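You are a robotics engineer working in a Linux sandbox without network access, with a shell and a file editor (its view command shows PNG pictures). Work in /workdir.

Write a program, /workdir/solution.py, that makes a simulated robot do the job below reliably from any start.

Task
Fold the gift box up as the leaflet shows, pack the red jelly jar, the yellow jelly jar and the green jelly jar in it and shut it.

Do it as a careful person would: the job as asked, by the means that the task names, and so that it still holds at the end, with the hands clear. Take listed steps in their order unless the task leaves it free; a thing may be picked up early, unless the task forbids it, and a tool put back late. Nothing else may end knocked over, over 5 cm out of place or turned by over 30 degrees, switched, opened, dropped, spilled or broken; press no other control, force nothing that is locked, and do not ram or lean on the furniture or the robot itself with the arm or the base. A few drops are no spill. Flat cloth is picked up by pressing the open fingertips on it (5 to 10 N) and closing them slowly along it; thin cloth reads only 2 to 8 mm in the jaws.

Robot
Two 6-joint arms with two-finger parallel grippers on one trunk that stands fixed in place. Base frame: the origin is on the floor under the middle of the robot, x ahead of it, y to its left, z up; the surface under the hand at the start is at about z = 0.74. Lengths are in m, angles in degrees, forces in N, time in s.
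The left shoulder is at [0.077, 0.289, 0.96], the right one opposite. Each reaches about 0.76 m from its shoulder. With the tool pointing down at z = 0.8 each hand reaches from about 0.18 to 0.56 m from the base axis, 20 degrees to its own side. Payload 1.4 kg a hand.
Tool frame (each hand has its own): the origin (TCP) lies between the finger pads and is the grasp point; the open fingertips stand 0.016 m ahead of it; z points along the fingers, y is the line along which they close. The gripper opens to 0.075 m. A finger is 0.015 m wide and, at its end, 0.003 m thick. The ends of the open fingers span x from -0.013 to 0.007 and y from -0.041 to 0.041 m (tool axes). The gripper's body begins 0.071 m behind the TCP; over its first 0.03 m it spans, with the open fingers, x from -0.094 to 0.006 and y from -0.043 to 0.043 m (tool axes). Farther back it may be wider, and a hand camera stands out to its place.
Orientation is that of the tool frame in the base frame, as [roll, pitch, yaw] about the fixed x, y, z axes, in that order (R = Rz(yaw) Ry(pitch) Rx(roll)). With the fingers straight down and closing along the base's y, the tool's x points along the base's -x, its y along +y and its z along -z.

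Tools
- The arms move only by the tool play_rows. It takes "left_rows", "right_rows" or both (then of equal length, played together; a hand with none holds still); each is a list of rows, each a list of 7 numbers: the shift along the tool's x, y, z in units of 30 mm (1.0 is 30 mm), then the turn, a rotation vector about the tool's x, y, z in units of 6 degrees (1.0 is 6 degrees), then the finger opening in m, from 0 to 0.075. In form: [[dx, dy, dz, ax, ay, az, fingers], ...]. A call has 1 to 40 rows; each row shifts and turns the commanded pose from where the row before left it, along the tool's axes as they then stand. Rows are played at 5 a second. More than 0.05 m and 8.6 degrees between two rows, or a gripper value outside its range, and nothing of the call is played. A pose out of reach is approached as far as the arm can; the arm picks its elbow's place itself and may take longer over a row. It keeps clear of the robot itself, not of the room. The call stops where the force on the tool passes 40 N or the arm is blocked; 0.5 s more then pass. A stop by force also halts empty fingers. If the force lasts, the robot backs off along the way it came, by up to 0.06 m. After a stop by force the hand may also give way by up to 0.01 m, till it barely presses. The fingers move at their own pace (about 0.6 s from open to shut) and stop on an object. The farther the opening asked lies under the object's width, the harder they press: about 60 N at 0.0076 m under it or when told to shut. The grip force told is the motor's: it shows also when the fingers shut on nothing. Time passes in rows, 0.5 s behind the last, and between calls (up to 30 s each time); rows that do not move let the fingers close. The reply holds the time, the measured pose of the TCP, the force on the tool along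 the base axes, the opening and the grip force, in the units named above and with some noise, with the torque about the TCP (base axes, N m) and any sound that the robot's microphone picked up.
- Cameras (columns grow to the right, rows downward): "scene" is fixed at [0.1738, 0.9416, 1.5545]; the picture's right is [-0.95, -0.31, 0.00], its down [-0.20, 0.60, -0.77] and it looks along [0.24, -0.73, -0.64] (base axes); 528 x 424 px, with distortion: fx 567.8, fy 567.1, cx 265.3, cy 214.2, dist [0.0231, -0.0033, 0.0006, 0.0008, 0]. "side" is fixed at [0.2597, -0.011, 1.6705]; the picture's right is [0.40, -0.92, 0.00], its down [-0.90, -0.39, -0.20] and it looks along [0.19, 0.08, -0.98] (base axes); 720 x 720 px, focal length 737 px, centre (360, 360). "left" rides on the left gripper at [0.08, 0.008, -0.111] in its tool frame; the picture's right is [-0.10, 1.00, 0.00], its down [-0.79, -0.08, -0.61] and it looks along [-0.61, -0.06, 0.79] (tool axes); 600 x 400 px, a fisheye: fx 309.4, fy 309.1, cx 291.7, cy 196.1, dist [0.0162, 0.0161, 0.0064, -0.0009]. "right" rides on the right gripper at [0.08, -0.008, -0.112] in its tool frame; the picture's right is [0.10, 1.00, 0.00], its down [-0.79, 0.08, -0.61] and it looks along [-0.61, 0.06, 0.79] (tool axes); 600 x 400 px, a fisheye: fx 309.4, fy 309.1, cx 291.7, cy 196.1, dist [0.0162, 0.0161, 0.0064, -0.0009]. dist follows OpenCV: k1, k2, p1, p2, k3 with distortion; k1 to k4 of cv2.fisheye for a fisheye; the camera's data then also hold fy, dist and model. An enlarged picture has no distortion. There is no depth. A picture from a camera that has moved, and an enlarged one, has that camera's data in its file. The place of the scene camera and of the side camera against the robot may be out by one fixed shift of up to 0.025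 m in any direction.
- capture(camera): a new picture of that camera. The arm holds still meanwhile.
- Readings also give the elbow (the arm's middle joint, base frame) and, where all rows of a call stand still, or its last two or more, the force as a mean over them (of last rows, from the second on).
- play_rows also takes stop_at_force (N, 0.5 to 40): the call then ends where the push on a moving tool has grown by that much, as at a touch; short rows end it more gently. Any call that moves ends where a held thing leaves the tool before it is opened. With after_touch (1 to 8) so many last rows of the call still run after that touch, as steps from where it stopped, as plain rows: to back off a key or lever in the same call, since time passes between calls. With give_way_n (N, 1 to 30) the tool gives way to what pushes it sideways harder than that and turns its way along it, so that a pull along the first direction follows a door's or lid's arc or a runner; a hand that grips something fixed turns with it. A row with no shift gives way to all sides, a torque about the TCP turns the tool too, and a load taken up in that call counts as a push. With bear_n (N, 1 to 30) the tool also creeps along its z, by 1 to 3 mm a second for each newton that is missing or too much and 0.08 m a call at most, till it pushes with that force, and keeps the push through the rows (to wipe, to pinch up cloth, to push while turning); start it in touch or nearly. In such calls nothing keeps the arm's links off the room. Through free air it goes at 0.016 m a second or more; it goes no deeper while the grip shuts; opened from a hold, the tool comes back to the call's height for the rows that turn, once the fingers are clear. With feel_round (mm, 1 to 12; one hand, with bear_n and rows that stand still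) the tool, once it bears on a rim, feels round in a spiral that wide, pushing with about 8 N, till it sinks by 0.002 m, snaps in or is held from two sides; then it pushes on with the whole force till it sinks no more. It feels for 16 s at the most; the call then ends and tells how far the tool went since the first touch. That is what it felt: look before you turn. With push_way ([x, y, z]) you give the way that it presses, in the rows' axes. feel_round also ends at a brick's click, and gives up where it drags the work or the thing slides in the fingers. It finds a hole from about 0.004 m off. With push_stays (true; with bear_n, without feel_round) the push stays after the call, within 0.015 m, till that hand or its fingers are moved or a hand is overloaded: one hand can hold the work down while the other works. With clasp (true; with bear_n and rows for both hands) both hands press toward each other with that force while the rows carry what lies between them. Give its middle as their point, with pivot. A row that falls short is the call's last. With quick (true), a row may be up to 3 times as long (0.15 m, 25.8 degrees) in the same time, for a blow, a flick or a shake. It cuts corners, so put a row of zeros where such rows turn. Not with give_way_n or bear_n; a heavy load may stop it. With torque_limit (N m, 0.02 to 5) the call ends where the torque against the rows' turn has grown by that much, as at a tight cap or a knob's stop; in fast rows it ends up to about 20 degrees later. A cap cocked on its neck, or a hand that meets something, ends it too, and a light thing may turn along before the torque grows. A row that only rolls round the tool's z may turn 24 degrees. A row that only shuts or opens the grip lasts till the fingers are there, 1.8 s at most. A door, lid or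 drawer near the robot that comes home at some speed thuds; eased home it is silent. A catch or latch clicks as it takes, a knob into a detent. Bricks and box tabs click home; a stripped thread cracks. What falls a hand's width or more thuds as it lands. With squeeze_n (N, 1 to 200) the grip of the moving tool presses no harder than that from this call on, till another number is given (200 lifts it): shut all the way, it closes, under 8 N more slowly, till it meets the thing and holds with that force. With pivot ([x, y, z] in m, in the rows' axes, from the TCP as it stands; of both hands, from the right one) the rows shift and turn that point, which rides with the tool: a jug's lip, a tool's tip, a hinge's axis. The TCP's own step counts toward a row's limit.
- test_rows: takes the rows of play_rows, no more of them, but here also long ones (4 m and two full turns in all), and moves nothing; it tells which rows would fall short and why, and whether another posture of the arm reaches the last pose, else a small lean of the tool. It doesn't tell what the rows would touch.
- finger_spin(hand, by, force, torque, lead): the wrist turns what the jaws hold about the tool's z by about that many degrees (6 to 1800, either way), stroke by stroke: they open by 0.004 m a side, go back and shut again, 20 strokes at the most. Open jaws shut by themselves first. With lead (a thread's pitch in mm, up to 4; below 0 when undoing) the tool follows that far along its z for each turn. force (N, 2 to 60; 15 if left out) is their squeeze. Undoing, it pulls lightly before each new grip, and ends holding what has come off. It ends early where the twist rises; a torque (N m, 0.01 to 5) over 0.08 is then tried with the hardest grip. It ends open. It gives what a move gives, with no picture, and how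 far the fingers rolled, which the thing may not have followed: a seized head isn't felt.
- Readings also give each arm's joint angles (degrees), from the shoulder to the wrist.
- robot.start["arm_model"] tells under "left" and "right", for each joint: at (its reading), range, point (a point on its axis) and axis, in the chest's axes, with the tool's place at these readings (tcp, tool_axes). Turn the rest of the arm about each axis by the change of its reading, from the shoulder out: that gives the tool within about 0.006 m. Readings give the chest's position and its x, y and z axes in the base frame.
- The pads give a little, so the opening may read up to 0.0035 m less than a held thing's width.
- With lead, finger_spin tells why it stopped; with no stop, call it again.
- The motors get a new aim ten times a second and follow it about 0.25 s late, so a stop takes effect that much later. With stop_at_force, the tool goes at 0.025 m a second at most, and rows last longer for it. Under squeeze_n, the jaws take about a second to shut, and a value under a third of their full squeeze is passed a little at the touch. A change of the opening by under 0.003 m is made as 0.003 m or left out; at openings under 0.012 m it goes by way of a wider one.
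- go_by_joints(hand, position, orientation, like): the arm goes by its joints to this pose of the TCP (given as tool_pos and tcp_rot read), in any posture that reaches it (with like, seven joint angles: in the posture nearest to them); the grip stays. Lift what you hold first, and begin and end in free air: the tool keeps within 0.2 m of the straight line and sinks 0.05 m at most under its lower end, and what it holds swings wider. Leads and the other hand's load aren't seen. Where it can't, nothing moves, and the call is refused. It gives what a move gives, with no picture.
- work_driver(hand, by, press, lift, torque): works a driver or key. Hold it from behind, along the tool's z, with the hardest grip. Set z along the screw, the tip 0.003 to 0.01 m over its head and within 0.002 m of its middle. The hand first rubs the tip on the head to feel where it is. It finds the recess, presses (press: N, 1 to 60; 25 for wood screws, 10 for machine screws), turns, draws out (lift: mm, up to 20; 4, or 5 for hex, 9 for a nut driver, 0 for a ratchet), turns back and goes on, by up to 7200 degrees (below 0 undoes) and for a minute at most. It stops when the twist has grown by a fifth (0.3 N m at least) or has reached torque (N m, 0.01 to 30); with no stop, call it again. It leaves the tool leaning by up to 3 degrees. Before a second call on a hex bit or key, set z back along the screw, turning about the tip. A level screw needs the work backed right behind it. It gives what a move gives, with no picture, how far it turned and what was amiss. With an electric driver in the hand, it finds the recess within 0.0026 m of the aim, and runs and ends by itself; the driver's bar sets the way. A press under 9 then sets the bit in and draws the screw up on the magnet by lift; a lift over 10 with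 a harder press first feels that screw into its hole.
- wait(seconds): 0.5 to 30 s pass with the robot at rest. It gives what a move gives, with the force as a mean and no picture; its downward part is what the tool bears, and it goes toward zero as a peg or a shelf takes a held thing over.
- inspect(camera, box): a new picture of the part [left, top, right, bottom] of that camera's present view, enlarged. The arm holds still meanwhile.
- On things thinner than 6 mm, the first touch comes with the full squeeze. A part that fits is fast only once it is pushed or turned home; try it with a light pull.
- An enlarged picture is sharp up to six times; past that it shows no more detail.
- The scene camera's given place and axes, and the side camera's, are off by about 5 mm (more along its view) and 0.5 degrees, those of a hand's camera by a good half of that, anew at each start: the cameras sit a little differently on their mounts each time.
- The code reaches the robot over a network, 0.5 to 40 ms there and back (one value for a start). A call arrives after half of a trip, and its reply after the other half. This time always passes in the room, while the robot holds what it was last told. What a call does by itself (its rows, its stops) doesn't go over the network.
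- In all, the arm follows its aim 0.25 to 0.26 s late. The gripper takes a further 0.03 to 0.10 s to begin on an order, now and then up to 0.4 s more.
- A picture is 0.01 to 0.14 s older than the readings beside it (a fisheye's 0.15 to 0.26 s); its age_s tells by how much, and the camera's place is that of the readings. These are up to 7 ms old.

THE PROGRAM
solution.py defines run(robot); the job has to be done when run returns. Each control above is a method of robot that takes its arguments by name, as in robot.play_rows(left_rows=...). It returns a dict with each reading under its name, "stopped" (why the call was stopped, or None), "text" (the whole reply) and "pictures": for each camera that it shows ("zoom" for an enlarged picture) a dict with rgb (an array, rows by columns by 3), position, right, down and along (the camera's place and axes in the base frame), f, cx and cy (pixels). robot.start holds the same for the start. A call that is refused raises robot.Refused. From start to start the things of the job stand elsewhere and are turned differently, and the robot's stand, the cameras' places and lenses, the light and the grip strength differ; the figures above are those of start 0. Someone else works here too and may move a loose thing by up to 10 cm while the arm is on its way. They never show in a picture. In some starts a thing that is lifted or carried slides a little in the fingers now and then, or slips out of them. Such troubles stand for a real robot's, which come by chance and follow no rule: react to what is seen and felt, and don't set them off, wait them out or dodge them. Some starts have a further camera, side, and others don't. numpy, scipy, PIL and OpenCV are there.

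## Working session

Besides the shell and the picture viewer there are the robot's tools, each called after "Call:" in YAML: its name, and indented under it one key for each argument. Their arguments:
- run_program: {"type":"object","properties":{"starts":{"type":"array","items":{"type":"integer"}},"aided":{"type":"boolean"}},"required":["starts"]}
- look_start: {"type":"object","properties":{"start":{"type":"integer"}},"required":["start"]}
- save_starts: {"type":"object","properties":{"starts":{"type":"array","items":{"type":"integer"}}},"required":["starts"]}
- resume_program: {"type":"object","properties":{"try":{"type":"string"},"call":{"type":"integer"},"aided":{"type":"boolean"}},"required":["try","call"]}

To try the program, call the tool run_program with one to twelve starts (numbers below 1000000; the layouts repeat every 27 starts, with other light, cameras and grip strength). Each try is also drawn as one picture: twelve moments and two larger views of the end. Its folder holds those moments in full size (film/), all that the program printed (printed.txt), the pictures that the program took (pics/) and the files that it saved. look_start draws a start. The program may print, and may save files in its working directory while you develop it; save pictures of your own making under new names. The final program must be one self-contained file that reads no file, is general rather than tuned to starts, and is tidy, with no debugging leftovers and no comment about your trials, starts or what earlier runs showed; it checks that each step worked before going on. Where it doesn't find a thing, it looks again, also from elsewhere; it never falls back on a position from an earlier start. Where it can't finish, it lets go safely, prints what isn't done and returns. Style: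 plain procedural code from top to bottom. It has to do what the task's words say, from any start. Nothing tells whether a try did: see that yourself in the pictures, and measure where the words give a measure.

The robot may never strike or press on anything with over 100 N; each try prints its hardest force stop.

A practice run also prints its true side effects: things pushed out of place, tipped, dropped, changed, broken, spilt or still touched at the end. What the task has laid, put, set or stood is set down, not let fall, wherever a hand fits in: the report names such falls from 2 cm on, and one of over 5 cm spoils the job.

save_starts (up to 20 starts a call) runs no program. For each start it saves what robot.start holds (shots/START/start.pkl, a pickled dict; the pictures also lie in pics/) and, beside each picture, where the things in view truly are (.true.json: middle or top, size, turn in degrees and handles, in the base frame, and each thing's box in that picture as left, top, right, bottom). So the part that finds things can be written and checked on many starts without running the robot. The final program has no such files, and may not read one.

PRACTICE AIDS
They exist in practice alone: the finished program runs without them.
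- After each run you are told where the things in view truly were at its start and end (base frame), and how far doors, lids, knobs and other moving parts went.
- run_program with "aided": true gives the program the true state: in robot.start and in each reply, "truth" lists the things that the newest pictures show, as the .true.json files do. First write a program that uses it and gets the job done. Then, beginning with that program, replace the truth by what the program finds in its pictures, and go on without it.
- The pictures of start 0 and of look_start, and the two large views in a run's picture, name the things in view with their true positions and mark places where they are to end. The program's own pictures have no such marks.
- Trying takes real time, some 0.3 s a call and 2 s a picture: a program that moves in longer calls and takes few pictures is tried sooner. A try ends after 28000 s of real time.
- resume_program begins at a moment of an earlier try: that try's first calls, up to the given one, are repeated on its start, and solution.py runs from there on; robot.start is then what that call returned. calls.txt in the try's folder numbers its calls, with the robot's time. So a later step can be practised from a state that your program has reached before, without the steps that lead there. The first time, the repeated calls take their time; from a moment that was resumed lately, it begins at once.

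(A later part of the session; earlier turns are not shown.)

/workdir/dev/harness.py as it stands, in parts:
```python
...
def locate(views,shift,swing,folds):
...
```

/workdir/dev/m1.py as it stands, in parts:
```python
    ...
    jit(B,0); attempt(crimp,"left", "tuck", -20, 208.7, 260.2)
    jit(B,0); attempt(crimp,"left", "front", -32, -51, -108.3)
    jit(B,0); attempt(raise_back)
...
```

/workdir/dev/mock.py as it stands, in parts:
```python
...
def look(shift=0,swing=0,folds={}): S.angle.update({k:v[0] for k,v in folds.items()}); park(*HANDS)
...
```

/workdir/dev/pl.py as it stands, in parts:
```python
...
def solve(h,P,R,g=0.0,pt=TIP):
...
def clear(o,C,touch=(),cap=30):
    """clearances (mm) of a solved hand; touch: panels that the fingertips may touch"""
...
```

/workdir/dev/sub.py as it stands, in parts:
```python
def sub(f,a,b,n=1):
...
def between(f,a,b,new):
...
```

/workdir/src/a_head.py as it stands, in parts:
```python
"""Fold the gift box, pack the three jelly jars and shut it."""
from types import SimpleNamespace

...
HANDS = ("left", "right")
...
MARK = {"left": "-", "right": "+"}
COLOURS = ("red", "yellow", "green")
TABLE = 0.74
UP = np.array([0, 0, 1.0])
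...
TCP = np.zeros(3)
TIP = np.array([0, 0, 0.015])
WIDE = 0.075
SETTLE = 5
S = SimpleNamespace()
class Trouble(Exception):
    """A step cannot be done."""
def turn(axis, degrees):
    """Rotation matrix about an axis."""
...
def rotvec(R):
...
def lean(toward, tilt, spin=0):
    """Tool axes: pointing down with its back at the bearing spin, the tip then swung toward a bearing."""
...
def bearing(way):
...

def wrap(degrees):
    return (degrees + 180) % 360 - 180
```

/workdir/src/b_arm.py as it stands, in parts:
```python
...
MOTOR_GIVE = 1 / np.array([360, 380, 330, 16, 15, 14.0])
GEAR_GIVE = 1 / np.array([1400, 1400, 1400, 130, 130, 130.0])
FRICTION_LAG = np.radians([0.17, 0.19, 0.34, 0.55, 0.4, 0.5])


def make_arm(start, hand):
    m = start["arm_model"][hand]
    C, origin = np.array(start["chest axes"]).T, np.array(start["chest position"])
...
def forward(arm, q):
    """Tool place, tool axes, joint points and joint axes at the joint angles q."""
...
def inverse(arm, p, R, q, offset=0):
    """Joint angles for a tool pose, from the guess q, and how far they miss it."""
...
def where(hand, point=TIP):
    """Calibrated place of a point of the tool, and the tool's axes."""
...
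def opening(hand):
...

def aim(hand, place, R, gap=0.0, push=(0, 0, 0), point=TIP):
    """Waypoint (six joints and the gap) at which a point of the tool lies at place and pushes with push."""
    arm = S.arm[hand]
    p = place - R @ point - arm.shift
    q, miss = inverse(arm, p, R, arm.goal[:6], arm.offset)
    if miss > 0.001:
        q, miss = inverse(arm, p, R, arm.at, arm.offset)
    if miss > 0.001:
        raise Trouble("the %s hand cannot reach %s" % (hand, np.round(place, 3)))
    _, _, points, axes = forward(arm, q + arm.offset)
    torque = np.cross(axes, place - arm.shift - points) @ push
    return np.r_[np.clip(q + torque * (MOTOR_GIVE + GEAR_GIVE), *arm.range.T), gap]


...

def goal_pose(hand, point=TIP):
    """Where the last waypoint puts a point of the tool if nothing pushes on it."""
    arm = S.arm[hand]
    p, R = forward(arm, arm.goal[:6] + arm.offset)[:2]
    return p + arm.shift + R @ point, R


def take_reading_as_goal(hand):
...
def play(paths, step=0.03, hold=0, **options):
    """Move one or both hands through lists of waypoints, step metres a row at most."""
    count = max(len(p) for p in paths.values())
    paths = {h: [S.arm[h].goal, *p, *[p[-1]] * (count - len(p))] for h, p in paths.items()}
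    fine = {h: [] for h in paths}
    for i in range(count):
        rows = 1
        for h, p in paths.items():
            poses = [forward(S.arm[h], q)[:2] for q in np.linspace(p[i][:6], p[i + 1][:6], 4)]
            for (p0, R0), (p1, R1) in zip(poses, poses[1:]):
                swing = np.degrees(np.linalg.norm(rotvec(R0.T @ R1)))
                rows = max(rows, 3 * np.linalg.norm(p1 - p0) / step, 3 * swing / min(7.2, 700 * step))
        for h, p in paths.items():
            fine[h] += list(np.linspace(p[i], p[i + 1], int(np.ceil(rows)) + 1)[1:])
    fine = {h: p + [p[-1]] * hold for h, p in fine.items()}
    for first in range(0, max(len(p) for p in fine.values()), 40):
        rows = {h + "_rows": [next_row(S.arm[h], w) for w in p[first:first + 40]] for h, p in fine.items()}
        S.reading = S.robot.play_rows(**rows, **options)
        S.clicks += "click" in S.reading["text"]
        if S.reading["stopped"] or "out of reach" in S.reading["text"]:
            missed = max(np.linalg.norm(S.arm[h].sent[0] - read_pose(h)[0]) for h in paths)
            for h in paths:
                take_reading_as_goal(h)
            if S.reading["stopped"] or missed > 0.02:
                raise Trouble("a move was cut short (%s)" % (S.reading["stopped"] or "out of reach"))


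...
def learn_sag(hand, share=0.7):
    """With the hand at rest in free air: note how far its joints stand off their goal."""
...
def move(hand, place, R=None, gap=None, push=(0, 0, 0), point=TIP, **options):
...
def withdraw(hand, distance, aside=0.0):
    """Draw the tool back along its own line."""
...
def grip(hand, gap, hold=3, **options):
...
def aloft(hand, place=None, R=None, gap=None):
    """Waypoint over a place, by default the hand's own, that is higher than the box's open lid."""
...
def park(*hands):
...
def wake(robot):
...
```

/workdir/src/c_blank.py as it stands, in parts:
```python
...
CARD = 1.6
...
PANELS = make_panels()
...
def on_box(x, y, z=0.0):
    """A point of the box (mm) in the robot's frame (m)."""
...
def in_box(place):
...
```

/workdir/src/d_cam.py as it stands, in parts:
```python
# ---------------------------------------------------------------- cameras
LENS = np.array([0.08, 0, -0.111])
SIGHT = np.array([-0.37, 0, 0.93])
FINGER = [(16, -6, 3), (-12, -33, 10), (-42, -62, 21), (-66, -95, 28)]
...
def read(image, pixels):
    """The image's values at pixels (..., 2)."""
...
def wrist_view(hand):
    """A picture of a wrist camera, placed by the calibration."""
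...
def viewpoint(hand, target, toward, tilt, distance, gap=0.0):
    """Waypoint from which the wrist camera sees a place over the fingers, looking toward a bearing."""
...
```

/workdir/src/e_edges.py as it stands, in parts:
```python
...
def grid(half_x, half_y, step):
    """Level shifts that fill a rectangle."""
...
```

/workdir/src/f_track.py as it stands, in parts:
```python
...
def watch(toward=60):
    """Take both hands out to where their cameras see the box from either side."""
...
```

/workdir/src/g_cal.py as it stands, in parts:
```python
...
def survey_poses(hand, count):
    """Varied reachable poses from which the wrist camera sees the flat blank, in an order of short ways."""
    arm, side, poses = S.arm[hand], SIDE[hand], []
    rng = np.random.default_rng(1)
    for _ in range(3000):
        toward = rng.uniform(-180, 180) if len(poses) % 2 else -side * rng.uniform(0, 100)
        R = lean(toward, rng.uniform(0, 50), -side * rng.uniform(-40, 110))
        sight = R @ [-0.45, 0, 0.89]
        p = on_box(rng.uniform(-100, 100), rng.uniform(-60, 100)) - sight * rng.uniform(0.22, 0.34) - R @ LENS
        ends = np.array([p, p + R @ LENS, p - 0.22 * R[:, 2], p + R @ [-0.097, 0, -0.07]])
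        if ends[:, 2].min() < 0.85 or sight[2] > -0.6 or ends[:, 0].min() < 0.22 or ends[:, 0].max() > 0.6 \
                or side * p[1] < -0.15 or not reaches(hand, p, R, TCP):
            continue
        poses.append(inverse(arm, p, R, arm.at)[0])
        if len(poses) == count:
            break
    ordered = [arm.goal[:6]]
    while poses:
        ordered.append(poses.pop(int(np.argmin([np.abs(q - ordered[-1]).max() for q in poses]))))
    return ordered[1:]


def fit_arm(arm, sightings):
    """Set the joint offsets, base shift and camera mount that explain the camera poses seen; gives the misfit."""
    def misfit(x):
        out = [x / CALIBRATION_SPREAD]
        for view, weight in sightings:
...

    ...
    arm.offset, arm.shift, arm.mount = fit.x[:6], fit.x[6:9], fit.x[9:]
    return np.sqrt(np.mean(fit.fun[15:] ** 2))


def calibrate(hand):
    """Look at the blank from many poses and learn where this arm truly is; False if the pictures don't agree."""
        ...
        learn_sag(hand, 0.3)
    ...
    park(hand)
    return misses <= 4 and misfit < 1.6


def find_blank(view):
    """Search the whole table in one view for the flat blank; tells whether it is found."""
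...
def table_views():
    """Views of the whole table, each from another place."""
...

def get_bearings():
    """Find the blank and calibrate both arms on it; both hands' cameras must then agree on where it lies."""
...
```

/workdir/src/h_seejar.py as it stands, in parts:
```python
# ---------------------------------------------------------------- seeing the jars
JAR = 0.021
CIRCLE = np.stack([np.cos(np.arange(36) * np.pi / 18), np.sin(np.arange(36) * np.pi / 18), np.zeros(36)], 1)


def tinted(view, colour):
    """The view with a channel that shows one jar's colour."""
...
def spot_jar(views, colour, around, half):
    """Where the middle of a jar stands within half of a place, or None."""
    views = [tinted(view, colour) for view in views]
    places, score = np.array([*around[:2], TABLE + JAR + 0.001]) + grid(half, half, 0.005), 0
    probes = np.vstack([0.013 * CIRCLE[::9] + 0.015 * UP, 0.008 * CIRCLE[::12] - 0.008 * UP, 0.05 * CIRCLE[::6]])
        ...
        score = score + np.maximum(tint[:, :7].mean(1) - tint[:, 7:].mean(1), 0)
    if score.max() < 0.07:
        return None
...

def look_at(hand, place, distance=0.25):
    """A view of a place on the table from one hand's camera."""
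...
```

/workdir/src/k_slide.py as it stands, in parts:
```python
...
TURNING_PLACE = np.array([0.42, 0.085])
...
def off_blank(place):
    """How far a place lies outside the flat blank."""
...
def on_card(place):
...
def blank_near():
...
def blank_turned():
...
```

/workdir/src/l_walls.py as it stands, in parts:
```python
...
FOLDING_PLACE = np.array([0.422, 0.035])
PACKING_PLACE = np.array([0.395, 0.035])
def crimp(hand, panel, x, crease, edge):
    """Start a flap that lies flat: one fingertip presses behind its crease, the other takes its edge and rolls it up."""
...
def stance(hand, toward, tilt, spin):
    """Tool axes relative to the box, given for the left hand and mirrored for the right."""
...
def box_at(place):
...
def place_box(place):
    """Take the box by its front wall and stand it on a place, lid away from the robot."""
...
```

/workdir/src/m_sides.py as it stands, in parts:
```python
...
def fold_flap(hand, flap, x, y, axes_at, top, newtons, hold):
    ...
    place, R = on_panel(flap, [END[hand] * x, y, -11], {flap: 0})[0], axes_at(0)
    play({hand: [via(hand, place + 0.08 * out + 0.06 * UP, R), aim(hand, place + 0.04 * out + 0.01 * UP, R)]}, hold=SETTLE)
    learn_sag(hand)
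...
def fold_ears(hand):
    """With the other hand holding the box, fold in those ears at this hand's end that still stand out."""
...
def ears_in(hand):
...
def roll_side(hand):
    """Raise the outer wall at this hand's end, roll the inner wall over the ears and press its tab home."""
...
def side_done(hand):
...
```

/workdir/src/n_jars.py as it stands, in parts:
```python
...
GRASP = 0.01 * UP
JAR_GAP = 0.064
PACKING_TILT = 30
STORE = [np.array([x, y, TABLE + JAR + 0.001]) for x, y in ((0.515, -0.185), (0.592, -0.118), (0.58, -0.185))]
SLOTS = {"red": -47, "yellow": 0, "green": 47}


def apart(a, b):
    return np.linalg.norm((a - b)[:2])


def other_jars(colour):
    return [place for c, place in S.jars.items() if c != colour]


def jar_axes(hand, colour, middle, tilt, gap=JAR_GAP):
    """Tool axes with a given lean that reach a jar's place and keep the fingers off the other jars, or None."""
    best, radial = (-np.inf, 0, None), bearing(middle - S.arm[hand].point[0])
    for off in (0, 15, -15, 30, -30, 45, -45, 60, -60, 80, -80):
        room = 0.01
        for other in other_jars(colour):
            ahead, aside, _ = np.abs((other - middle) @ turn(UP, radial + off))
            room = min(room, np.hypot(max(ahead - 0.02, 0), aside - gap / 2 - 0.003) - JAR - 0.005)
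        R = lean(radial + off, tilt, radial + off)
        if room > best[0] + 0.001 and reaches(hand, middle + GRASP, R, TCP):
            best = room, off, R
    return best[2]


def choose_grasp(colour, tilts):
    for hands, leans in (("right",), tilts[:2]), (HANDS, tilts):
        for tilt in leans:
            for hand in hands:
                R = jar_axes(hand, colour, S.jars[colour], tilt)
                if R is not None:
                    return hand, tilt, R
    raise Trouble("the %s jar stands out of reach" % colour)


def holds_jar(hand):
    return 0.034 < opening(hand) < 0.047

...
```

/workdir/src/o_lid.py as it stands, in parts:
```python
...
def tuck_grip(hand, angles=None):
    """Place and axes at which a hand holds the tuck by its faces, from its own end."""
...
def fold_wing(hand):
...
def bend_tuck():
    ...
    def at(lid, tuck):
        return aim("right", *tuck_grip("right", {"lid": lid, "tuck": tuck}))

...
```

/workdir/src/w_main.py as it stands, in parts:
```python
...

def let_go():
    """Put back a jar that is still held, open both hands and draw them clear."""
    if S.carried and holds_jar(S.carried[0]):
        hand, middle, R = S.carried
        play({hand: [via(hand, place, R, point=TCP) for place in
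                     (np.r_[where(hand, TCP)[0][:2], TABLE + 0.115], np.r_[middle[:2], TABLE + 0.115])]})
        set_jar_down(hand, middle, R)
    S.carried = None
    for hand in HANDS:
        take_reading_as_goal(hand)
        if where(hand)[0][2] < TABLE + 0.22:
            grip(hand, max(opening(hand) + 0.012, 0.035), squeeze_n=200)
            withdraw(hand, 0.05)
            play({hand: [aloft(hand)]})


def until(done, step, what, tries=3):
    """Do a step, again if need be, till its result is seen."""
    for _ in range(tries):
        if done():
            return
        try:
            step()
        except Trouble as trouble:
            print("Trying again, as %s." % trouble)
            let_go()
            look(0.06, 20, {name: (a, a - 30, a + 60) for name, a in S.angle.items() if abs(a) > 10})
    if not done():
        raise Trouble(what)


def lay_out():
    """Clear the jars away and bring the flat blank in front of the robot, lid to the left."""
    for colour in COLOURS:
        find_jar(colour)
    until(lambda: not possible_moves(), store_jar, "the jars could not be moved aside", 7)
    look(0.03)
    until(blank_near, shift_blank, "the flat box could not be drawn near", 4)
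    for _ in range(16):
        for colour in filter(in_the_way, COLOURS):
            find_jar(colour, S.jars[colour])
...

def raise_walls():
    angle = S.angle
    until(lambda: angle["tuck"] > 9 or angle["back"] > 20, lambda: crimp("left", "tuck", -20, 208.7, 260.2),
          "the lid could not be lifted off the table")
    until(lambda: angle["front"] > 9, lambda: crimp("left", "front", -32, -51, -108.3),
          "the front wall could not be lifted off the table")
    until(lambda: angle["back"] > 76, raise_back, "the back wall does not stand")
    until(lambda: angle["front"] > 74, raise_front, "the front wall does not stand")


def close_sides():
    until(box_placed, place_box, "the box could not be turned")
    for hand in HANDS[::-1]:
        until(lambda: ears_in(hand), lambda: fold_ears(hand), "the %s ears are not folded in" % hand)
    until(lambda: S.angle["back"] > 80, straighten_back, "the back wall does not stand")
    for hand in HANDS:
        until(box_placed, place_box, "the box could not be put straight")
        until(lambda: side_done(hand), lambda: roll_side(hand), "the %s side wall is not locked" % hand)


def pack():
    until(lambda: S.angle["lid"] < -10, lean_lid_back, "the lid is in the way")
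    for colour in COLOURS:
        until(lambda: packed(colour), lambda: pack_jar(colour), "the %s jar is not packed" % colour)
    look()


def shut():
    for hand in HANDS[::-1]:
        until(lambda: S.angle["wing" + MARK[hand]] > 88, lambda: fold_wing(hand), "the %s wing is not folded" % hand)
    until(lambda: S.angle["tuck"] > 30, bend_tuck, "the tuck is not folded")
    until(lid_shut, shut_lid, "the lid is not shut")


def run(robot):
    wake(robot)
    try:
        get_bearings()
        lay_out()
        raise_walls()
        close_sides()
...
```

```bash
cd /workdir; cat > /tmp/e.py <<'E'
exec(open('/workdir/dev/sub.py').read())
# arms: keep the elbow bent
sub('b_arm.py','''FRICTION_LAG = np.radians([0.17, 0.19, 0.34, 0.55, 0.4, 0.5])
''','''FRICTION_LAG = np.radians([0.17, 0.19, 0.34, 0.55, 0.4, 0.5])
LEAST_BEND = np.radians(30)
LENS = np.array([0.08, 0, -0.111])
BULK = np.array([LENS, [-0.097, 0, -0.08], [0, 0, -0.2]])
''')
sub('d_cam.py','LENS = np.array([0.08, 0, -0.111])\n','')
between('b_arm.py','def aim(','def goal_pose','''def solve(arm, place, R, point):
    """Joint angles that put a point of the tool at a place, or None."""
    for guess in (arm.goal[:6], arm.at):
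        q, miss = inverse(arm, place - R @ point - arm.shift, R, guess, arm.offset)
        if miss < 0.001:
            return q


def loaded(arm, q, place, push, gap):
    """The waypoint (six joints and the gap) beyond q at which the soft joints give a push at a place."""
    _, _, points, axes = forward(arm, q + arm.offset)
    torque = np.cross(axes, place - arm.shift - points) @ push
    return np.r_[np.clip(q + torque * (MOTOR_GIVE + GEAR_GIVE), *arm.range.T), gap]


def aim(hand, place, R, gap=0.0, push=(0, 0, 0), point=TIP):
    """Waypoint at which a point of the tool lies at place and pushes with push."""
    q = solve(S.arm[hand], place, R, point)
    if q is None:
        raise Trouble("the %s hand cannot reach %s" % (hand, np.round(place, 3)))
    return loaded(S.arm[hand], q, place, push, gap)


def via(hand, place, R, gap=0.0, push=(0, 0, 0), point=TIP):
    """Like aim, but the tool turns as much as it must to reach the place with the elbow bent."""
    def misfit(q):
        p, Q = forward(arm, q + arm.offset)[:2]
        return np.r_[p + arm.shift + Q @ point - place, 0.02 * rotvec(Q @ R.T)]

    arm = S.arm[hand]
    q = solve(arm, place, R, point)
    if q is None or q[2] < LEAST_BEND:
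        low, high = (arm.range + [0.05, -0.05]).T
        low[2] = LEAST_BEND
        q = least_squares(misfit, np.clip(arm.goal[:6], low, high), bounds=(low, high)).x
    return loaded(arm, q, place, push, gap)


def reaches(hand, place, R, point=TIP):
    """Whether a pose is reached with some room left in every joint and the hand clear of the trunk."""
    arm = S.arm[hand]
    q = solve(arm, place, R, point)
    return (q is not None and min((q - arm.range[:, 0]).min(), (arm.range[:, 1] - q).min()) > 0.06
            and q[2] > LEAST_BEND and (place + (BULK - point) @ R.T)[:, 0].min() > 0.195)


''')
# calibration
sub('g_cal.py','''        ends = np.array([p, p + R @ LENS, p - 0.22 * R[:, 2], p + R @ [-0.097, 0, -0.07]])
        if ends[:, 2].min() < 0.85 or sight[2] > -0.6 or ends[:, 0].min() < 0.22 or ends[:, 0].max() > 0.6 \\
                or side * p[1] < -0.15 or not reaches(hand, p, R, TCP):
            continue
        poses.append(inverse(arm, p, R, arm.at)[0])
''','''        ends = np.vstack([p, p + BULK @ R.T])
        if ends[:, 2].min() < 0.85 or sight[2] > -0.6 or ends[:, 0].min() < 0.22 or ends[:, 0].max() > 0.6 \\
                or side * p[1] < -0.15 or not reaches(hand, p, R, TCP):
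            continue
        q = solve(arm, p, R, TCP)
        if q[2] > 1.5 * LEAST_BEND:
            poses.append(q)
''')
sub('g_cal.py','''    return np.sqrt(np.mean(fit.fun[15:] ** 2))''','''    return np.percentile(np.sqrt(np.mean(fit.fun[15:].reshape(-1, 6) ** 2, 1)), 80)''')
sub('g_cal.py','''    return misses <= 4 and misfit < 1.6''','''    return misses <= 4 and misfit < 2''')
between('g_cal.py','def get_bearings():',None,'''def calibrate_both():
    """Calibrate both arms on the blank; their cameras must then agree on where it lies."""
    if not all(calibrate(hand) for hand in HANDS):
        return False
    drift = np.mean([S.arm[h].shift for h in HANDS], 0) * [1, 1, 0]
    S.centre = S.centre - drift[:2]
    for hand in HANDS:
        S.arm[hand].shift = S.arm[hand].shift - drift
    return locate(watch(), 0.015, 6, {}) > 0.8


def get_bearings():
    """Find the blank and learn from it where the arms truly are."""
    S.angle = dict.fromkeys(PANELS, 0.0)
    for view in table_views():
        try:
            if find_blank(view) and calibrate_both():
                return
        except Trouble as trouble:
            print("Trying again, as %s." % trouble)
            park(*HANDS)
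        for arm in S.arm.values():
            arm.offset, arm.shift, arm.mount = np.zeros(6), np.zeros(3), np.zeros(6)
    raise Trouble("the flat box was not found")
''')
# seeing jars
sub('h_seejar.py','JAR = 0.021\n','JAR = 0.02\nSTANDING = TABLE + JAR + 0.0015\n')
sub('h_seejar.py','np.array([*around[:2], TABLE + JAR + 0.001])','np.array([*around[:2], STANDING])')
sub('h_seejar.py','score.max() < 0.07','score.max() < 0.06')
between('h_seejar.py','def look_at(',None,'''def look_at(hand, place, distance=0.33):
    """A view of a place on the table from one hand's camera."""
    shoulder = S.arm[hand].point[0] * [1, 1, 0] + place * UP
    toward, far = bearing(place - shoulder), np.clip(apart(place, shoulder), 0.33, 0.75)
    target, tilt = shoulder + far * turn(UP, toward)[:, 0], np.interp(far, [0.3, 0.45, 0.75], [0, 18, 33])
    play({hand: [aloft(hand), viewpoint(hand, target, toward, tilt, distance, WIDE)]}, step=0.04, hold=SETTLE)
    return wrist_view(hand)


def find_jar(colour, guess=None):
    """Look for a jar where it is thought to be, then all over the table, till it is seen from close by."""
    for place in ([] if guess is None else [guess]) + SWEEP:
        for _ in range(3):
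            hand = "right" if place[1] < 0.15 else "left"
            aimed, place = place, spot_jar([look_at(hand, place)], colour, place, 0.25)
            if hand == "left":
                park(hand)
            if place is None:
                break
            if apart(place, aimed) < 0.04:
                S.jars[colour] = place
                return
    raise Trouble("the %s jar was not found" % colour)
''')
sub('h_seejar.py','''np.zeros(36)], 1)
''','''np.zeros(36)], 1)
SWEEP = [np.array([x, y, TABLE]) for x, y in
         ((0.5, -0.17), (0.33, -0.17), (0.65, -0.08), (0.58, -0.3), (0.45, 0.03), (0.58, 0.2), (0.38, 0.3))]
''')
sub('a_head.py','''def wrap(degrees):''','''def apart(a, b):
    return np.linalg.norm(a[:2] - b[:2])


def wrap(degrees):''')
between('n_jars.py','GRASP = ',None,'''JAR_GAP = 0.064
PACKING_LEAN = 30
LEANS = (30, 20, 38, 45, 52, 58, 64)
STORE = [np.array([x, y, STANDING]) for x, y in ((0.515, -0.185), (0.592, -0.118), (0.58, -0.185))]


def other_jars(colour):
    return [place for c, place in S.jars.items() if c != colour]


def obstacles(colour):
    """The middles of the other jars, and places that fill the box once its walls stand."""
    filling = [on_box(x, y) for x in range(-72, 73, 24) for y in (-32, 32)] if S.angle["front"] > 45 else []
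    return other_jars(colour) + filling


def jar_point(R):
    """Tool point of a held jar's middle; leaning far, the hand grips higher to keep its camera off the table."""
    tilt = np.degrees(np.arccos(-R[2, 2]))
    return -np.interp(tilt, [56, 64], [0.01, 0.021]) * R[2] + [0, 0, np.interp(tilt, [50, 64], [0, 0.008])]


def at_jar(hand, middle, R, height=0.0, gap=0.0):
    return via(hand, middle + height * UP, R, gap, point=jar_point(R))


def jar_axes(hand, colour, middle, tilt, gap=JAR_GAP):
    """Tool axes with a given lean that reach a jar's place and keep fingers and camera off other things, or None."""
    best, radial = (-np.inf, None), bearing(middle - S.arm[hand].point[0])
    for off in (0, 15, -15, 30, -30, 45, -45, 60, -60, 80, -80):
        R, room = lean(radial + off, tilt, radial + off), 0.01
        lens = middle + R @ (LENS - jar_point(R))
        for other in obstacles(colour):
            ahead, aside, _ = np.abs((other - middle) @ turn(UP, radial + off))
            room = min(room, np.hypot(max(ahead - 0.02, 0), aside - gap / 2 - 0.003) - JAR - 0.006)
            if lens[2] < TABLE + 0.075 and apart(lens, other) < 0.055:
                room = -np.inf
        if room > best[0] + 0.001 and reaches(hand, middle, R, jar_point(R)):
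            best = room, R
    return best[1]


def holds_jar(hand):
    return 0.034 < opening(hand) < 0.047


def hover_over_jar(hand, colour, tilt):
    """Take a last look at a jar from just above; gives the axes to grasp it with, or None if it isn't there."""
    guess, R = S.jars[colour], jar_axes(hand, colour, S.jars[colour], tilt)
    play({hand: [at_jar(hand, guess - back * R[:, 2], R, height, JAR_GAP) for back, height in ((0.04, 0.1), (0.04, 0.05))]},
         step=0.04, hold=SETTLE, squeeze_n=200)
    learn_sag(hand)
    seen = spot_jar([wrist_view(hand)], colour, guess, 0.04)
    if seen is None:
        find_jar(colour, guess)
        return None
    S.jars[colour] = seen
    return R if apart(seen, guess) < 0.008 else None


def take_jar(hand, colour, R):
    middle = S.jars[colour]
    play({hand: [at_jar(hand, middle, R, height, JAR_GAP) for height in (0.045, 0.02, 0)]}, step=0.015)
    if where(hand, jar_point(R))[0][2] > middle[2] + 0.008:
        raise Trouble("the fingers did not get down round the %s jar" % colour)
    grip(hand, 0, hold=6, squeeze_n=40)
    if not holds_jar(hand):
        raise Trouble("the %s hand missed the %s jar" % (hand, colour))
    S.carried = hand, colour, R
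    play({hand: [at_jar(hand, middle, R, height) for height in (0.03, 0.06)]}, step=0.02)


def set_jar_down(hand, colour, middle, R):
    """Lower the held jar on to a place, let go and rise clear of it."""
    play({hand: [at_jar(hand, middle, R, 0.024)]}, step=0.02, hold=SETTLE)
    if not holds_jar(hand):
        raise Trouble("the %s jar slipped out of the hand" % colour)
    learn_sag(hand)
    play({hand: [at_jar(hand, middle, R, -0.001)]}, step=0.008, hold=1)
    gap = opening(hand) + 0.008
    grip(hand, gap)
    S.carried, S.jars[colour] = None, middle
    play({hand: [at_jar(hand, middle, R, height, gap) for height in (0.035, 0.07)]}, step=0.02)


def at_hand(colour, place):
    return jar_axes("right", colour, place, PACKING_LEAN) is not None


def in_the_way(colour):
    place = S.jars[colour]
    stored = min(apart(place, spot) for spot in STORE)
    return stored > 0.012 and (stored < 0.058 or place[0] < 0.505 or apart(place, TURNING_PLACE) < 0.268
                               or not at_hand(colour, place))


def free_places(hand, colour):
    """Where a hand may stand a jar, the nearest first: in the store, or within reach of the right hand."""
    places = STORE if hand == "right" else np.array([0.5, 0, STANDING]) + grid(0.1, 0.15, 0.025)
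    for place in sorted(places, key=lambda p: apart(p, S.jars[colour])):
        if (off_blank(place) > 0.03 or hand == "left" and on_card(place)) and at_hand(colour, place) \\
                and min(apart(place, other) for other in obstacles(colour)) > 0.052:
            yield place


def moves_for(colour):
    """The ways (lean, hand, place) to stand a jar out of the way, the handiest first."""
    for hand in HANDS[::-1]:
        for tilt in LEANS:
            if jar_axes(hand, colour, S.jars[colour], tilt) is not None:
                yield from ((tilt, hand, place) for place in free_places(hand, colour)
                            if jar_axes(hand, colour, place, tilt, 0.05) is not None)


def next_move():
    """The jar to move next, with lean, hand and place; far jars go first, as the others would be in their way."""
    moves = [(c, *move) for c in filter(in_the_way, COLOURS) for move in islice(moves_for(c), 1)]
    return min(moves, key=lambda move: (-max(move[1], 40), apart(S.jars[move[0]], move[3])), default=None)


def store_jar():
    """Stand one jar where it is clear of the folding."""
    colour, tilt, hand, place = next_move()
    R = hover_over_jar(hand, colour, tilt)
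    if R is not None:
        take_jar(hand, colour, R)
        R = jar_axes(hand, colour, place, tilt, 0.05)
        play({hand: [at_jar(hand, place, R, 0.06)]})
        set_jar_down(hand, colour, place, R)
    if hand == "left":
        park(hand)


def packed(colour):
    x, y, _ = in_box(S.jars[colour])
    return abs(x) < 80 and abs(y) < 42


def free_slot(colour):
    """The leftmost place in the box that has room for a jar, or else the roomiest."""
    slots = [on_box(x, -2, CARD + 21) for x in range(-48, 57, 2)]
    return max(slots, key=lambda slot: min(0.046, *(apart(slot, other) for other in other_jars(colour))))


def pack_jar(colour):
    """Carry a jar in over the box's right end, stand it there and see that it stands."""
    R, gate = stance("right", 0, PACKING_LEAN, 0), on_box(210, -25, 100)
    play({"right": [at_jar("right", gate, R, 0.04, JAR_GAP)]}, step=0.04)
    if not at_hand(colour, S.jars[colour]):
        raise Trouble("the %s jar stands out of reach" % colour)
    axes = hover_over_jar("right", colour, PACKING_LEAN)
    if axes is None:
        return
    slot = free_slot(colour)
    x = in_box(slot)[0]
    take_jar("right", colour, axes)
    play({"right": [at_jar("right", p, R) for p in (gate, on_box(x + 60, -20, 100), on_box(x, -6, 95))]})
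    set_jar_down("right", colour, slot, R)
    play({"right": [at_jar("right", on_box(x + 30, -15, 110), R, 0, JAR_GAP)]}, hold=SETTLE)
    seen = spot_jar([wrist_view("right")], colour, slot, 0.03)
    play({"right": [at_jar("right", gate, R, 0.01, JAR_GAP)]})
    if seen is None:
        find_jar(colour, slot)
''')
sub('a_head.py','from types import','from itertools import islice\nfrom types import')
between('w_main.py','def let_go():','def raise_walls','''def let_go():
    """Put back a jar that is still held, open both hands and draw them clear."""
    if S.carried and holds_jar(S.carried[0]):
        hand, colour, R = S.carried
        here = np.r_[where(hand, jar_point(R))[0][:2], STANDING]
        play({hand: [at_jar(hand, place, R, 0.08) for place in (here, S.jars[colour])]})
        set_jar_down(hand, colour, S.jars[colour], R)
    for hand in HANDS:
        take_reading_as_goal(hand)
        if where(hand)[0][2] < TABLE + 0.22:
            grip(hand, max(opening(hand) + 0.012, 0.035), squeeze_n=200)
            withdraw(hand, 0.05)
            play({hand: [aloft(hand)]})


def come_clear():
    """Get both hands back to their parking places, whatever has happened."""
    for _ in range(4):
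        try:
            let_go()
            return park(*HANDS)
        except Trouble as trouble:
            print("Drawing back once more, as %s." % trouble)


def take_stock():
    """After a mishap: see anew where the box and a jar that has slipped are."""
    come_clear()
    locked = [name + MARK[h] for h in HANDS if side_done(h) for name in ("front ear", "back ear", "outer", "top", "inner")]
    look(0.06, 20, {name: (a, a - 30, max(a, min(a + 30, 100))) for name, a in S.angle.items()
                    if abs(a) > 10 and name not in locked})
    if S.carried:
        colour, S.carried = S.carried[1], None
        find_jar(colour, S.jars[colour])
        park(*HANDS)


def until(done, step, what, tries=4):
    """Do a step, again if need be, till its result is seen."""
    for _ in range(tries):
        if done():
            return
        try:
            step()
        except Trouble as trouble:
            print("Trying again, as %s." % trouble)
            take_stock()
    if not done():
        raise Trouble(what)


def clear_jars():
    until(lambda: next_move() is None, store_jar, "the jars could not be moved aside", 16)


def arrange():
    """One step toward the flat blank's lying in front of the robot, lid to the left, with no jar in its way."""
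    (turn_blank if blank_near() and not blank_turned() else shift_blank)()
    for colour in filter(in_the_way, COLOURS):
        find_jar(colour, S.jars[colour])
    clear_jars()


def lay_out():
    for colour in COLOURS:
        find_jar(colour)
    clear_jars()
    look(0.03)
    until(blank_placed, arrange, "the flat box could not be laid out", 18)


''')
between('w_main.py','def raise_walls',None,'''def raise_walls():
    angle = S.angle
    until(lambda: angle["tuck"] > 9 or angle["back"] > 20, lambda: crimp("left", "tuck", -20, 208.7, 260.2),
          "the lid could not be lifted off the table", 6)
    until(lambda: angle["front"] > 9, lambda: crimp("left", "front", -48, -51, -108.3),
          "the front wall could not be lifted off the table", 6)
    until(lambda: angle["back"] > 76, raise_back, "the back wall does not stand")
    until(lambda: angle["front"] > 74, raise_front, "the front wall does not stand")


def bring_box(place):
    until(lambda: box_at(place), lambda: place_box(place), "the box could not be put straight")


def close_sides():
    for hand in HANDS[::-1]:
        bring_box(FOLDING_PLACE)
        until(lambda: ears_in(hand), lambda: fold_ears(hand), "the %s ears are not folded in" % hand)
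    until(lambda: S.angle["back"] > 80, straighten_back, "the back wall does not stand")
    for hand in HANDS:
        bring_box(FOLDING_PLACE)
        until(lambda: side_done(hand), lambda: roll_side(hand), "the %s side wall is not locked" % hand)


def pack():
    until(lambda: S.angle["lid"] < -10, lean_lid_back, "the lid is in the way")
    bring_box(PACKING_PLACE)
    for colour in COLOURS:
        until(lambda: packed(colour), lambda: pack_jar(colour), "the %s jar is not packed" % colour, 8)
    look()


def shut():
    for hand in HANDS[::-1]:
        until(lambda: S.angle["wing" + MARK[hand]] > 88, lambda: fold_wing(hand), "the %s wing is not folded" % hand)
    until(lambda: S.angle["tuck"] > 30, bend_tuck, "the tuck is not folded")
    until(lid_shut, shut_lid, "the lid is not shut")


def run(robot):
    wake(robot)
    try:
        get_bearings()
        lay_out()
        raise_walls()
        close_sides()
        pack()
        shut()
        print("The box is folded, packed and shut.")
    except Trouble as trouble:
        print("Not done: %s." % trouble)
    come_clear()
''')
sub('o_lid.py','return aim("right", *tuck_grip("right", {"lid": lid, "tuck": tuck}))','return via("right", *tuck_grip("right", {"lid": lid, "tuck": tuck}))')
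sub('m_sides.py','aim(hand, place + 0.04 * out + 0.01 * UP, R)]','via(hand, place + 0.04 * out + 0.01 * UP, R)]')
sub('b_arm.py','''        S.reading = S.robot.play_rows(**rows, **options)
''','''        try:
            S.reading = S.robot.play_rows(**rows, **options)
        except S.robot.Refused as refusal:
            for h in paths:
                take_reading_as_goal(h)
            raise Trouble("a move was refused (%s)" % refusal) from refusal
''')
E
python3 /tmp/e.py; cat src/x_dev.py; sed -i 's/"front", -32/"front", -48/' dev/m1.py; python3 dev/m1.py
```

```text
import pickle, os, glob, time
np.set_printoptions(precision=3,suppress=True,linewidth=170)
raise_back:79/get_under:61/hover:239               elbow  56 room  1.1 dev  2.5 miss 0
raise_back:79/get_under:61/hover:240               elbow  50 room  0.6 dev  0.0 miss 0
raise_front:103/lift_off:41                        elbow  28 room  4.9 dev  0.0 miss 0
fold_ears:24/fold_flap:11                          elbow 115 room  0.0 dev  7.8 miss 0
fold_ears:24/fold_flap:14                          elbow 107 room  1.3 dev  0.0 miss 0
fold_ears:24/fold_flap:16/withdraw:211             elbow 127 room  0.0 dev  3.4 miss 0
fold_ears:24/fold_flap:16/withdraw:212             elbow 999 room 999.0 dev 13.2 miss 0
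fold_wing:28/hold_tuck:13                          elbow  34 room  0.0 dev 12.4 miss 1
fold_wing:28/hold_tuck:15                          elbow  39 room  0.1 dev  4.1 miss 0
fold_wing:28/hold_tuck:16/grip:216                 elbow  39 room  0.1 dev  0.0 miss 0
fold_wing:31/release_tuck:22/grip:216              elbow  39 room  0.1 dev  0.0 miss 0
fold_wing:31/release_tuck:23/withdraw:211          elbow  31 room  0.0 dev  5.9 miss 0
fold_wing:31/release_tuck:23/withdraw:212          elbow 999 room 999.0 dev 11.7 miss 1
bend_tuck:36/hold_tuck:13                          elbow  31 room  0.0 dev  7.6 miss 1
bend_tuck:42                                       elbow  64 room  0.7 dev  0.0 miss 0
shut_lid:72/on_tuck:59                             elbow 999 room 999.0 dev  5.6 miss 0
shut_lid:72                                        elbow  30 room  0.6 dev  0.0 miss 0
```

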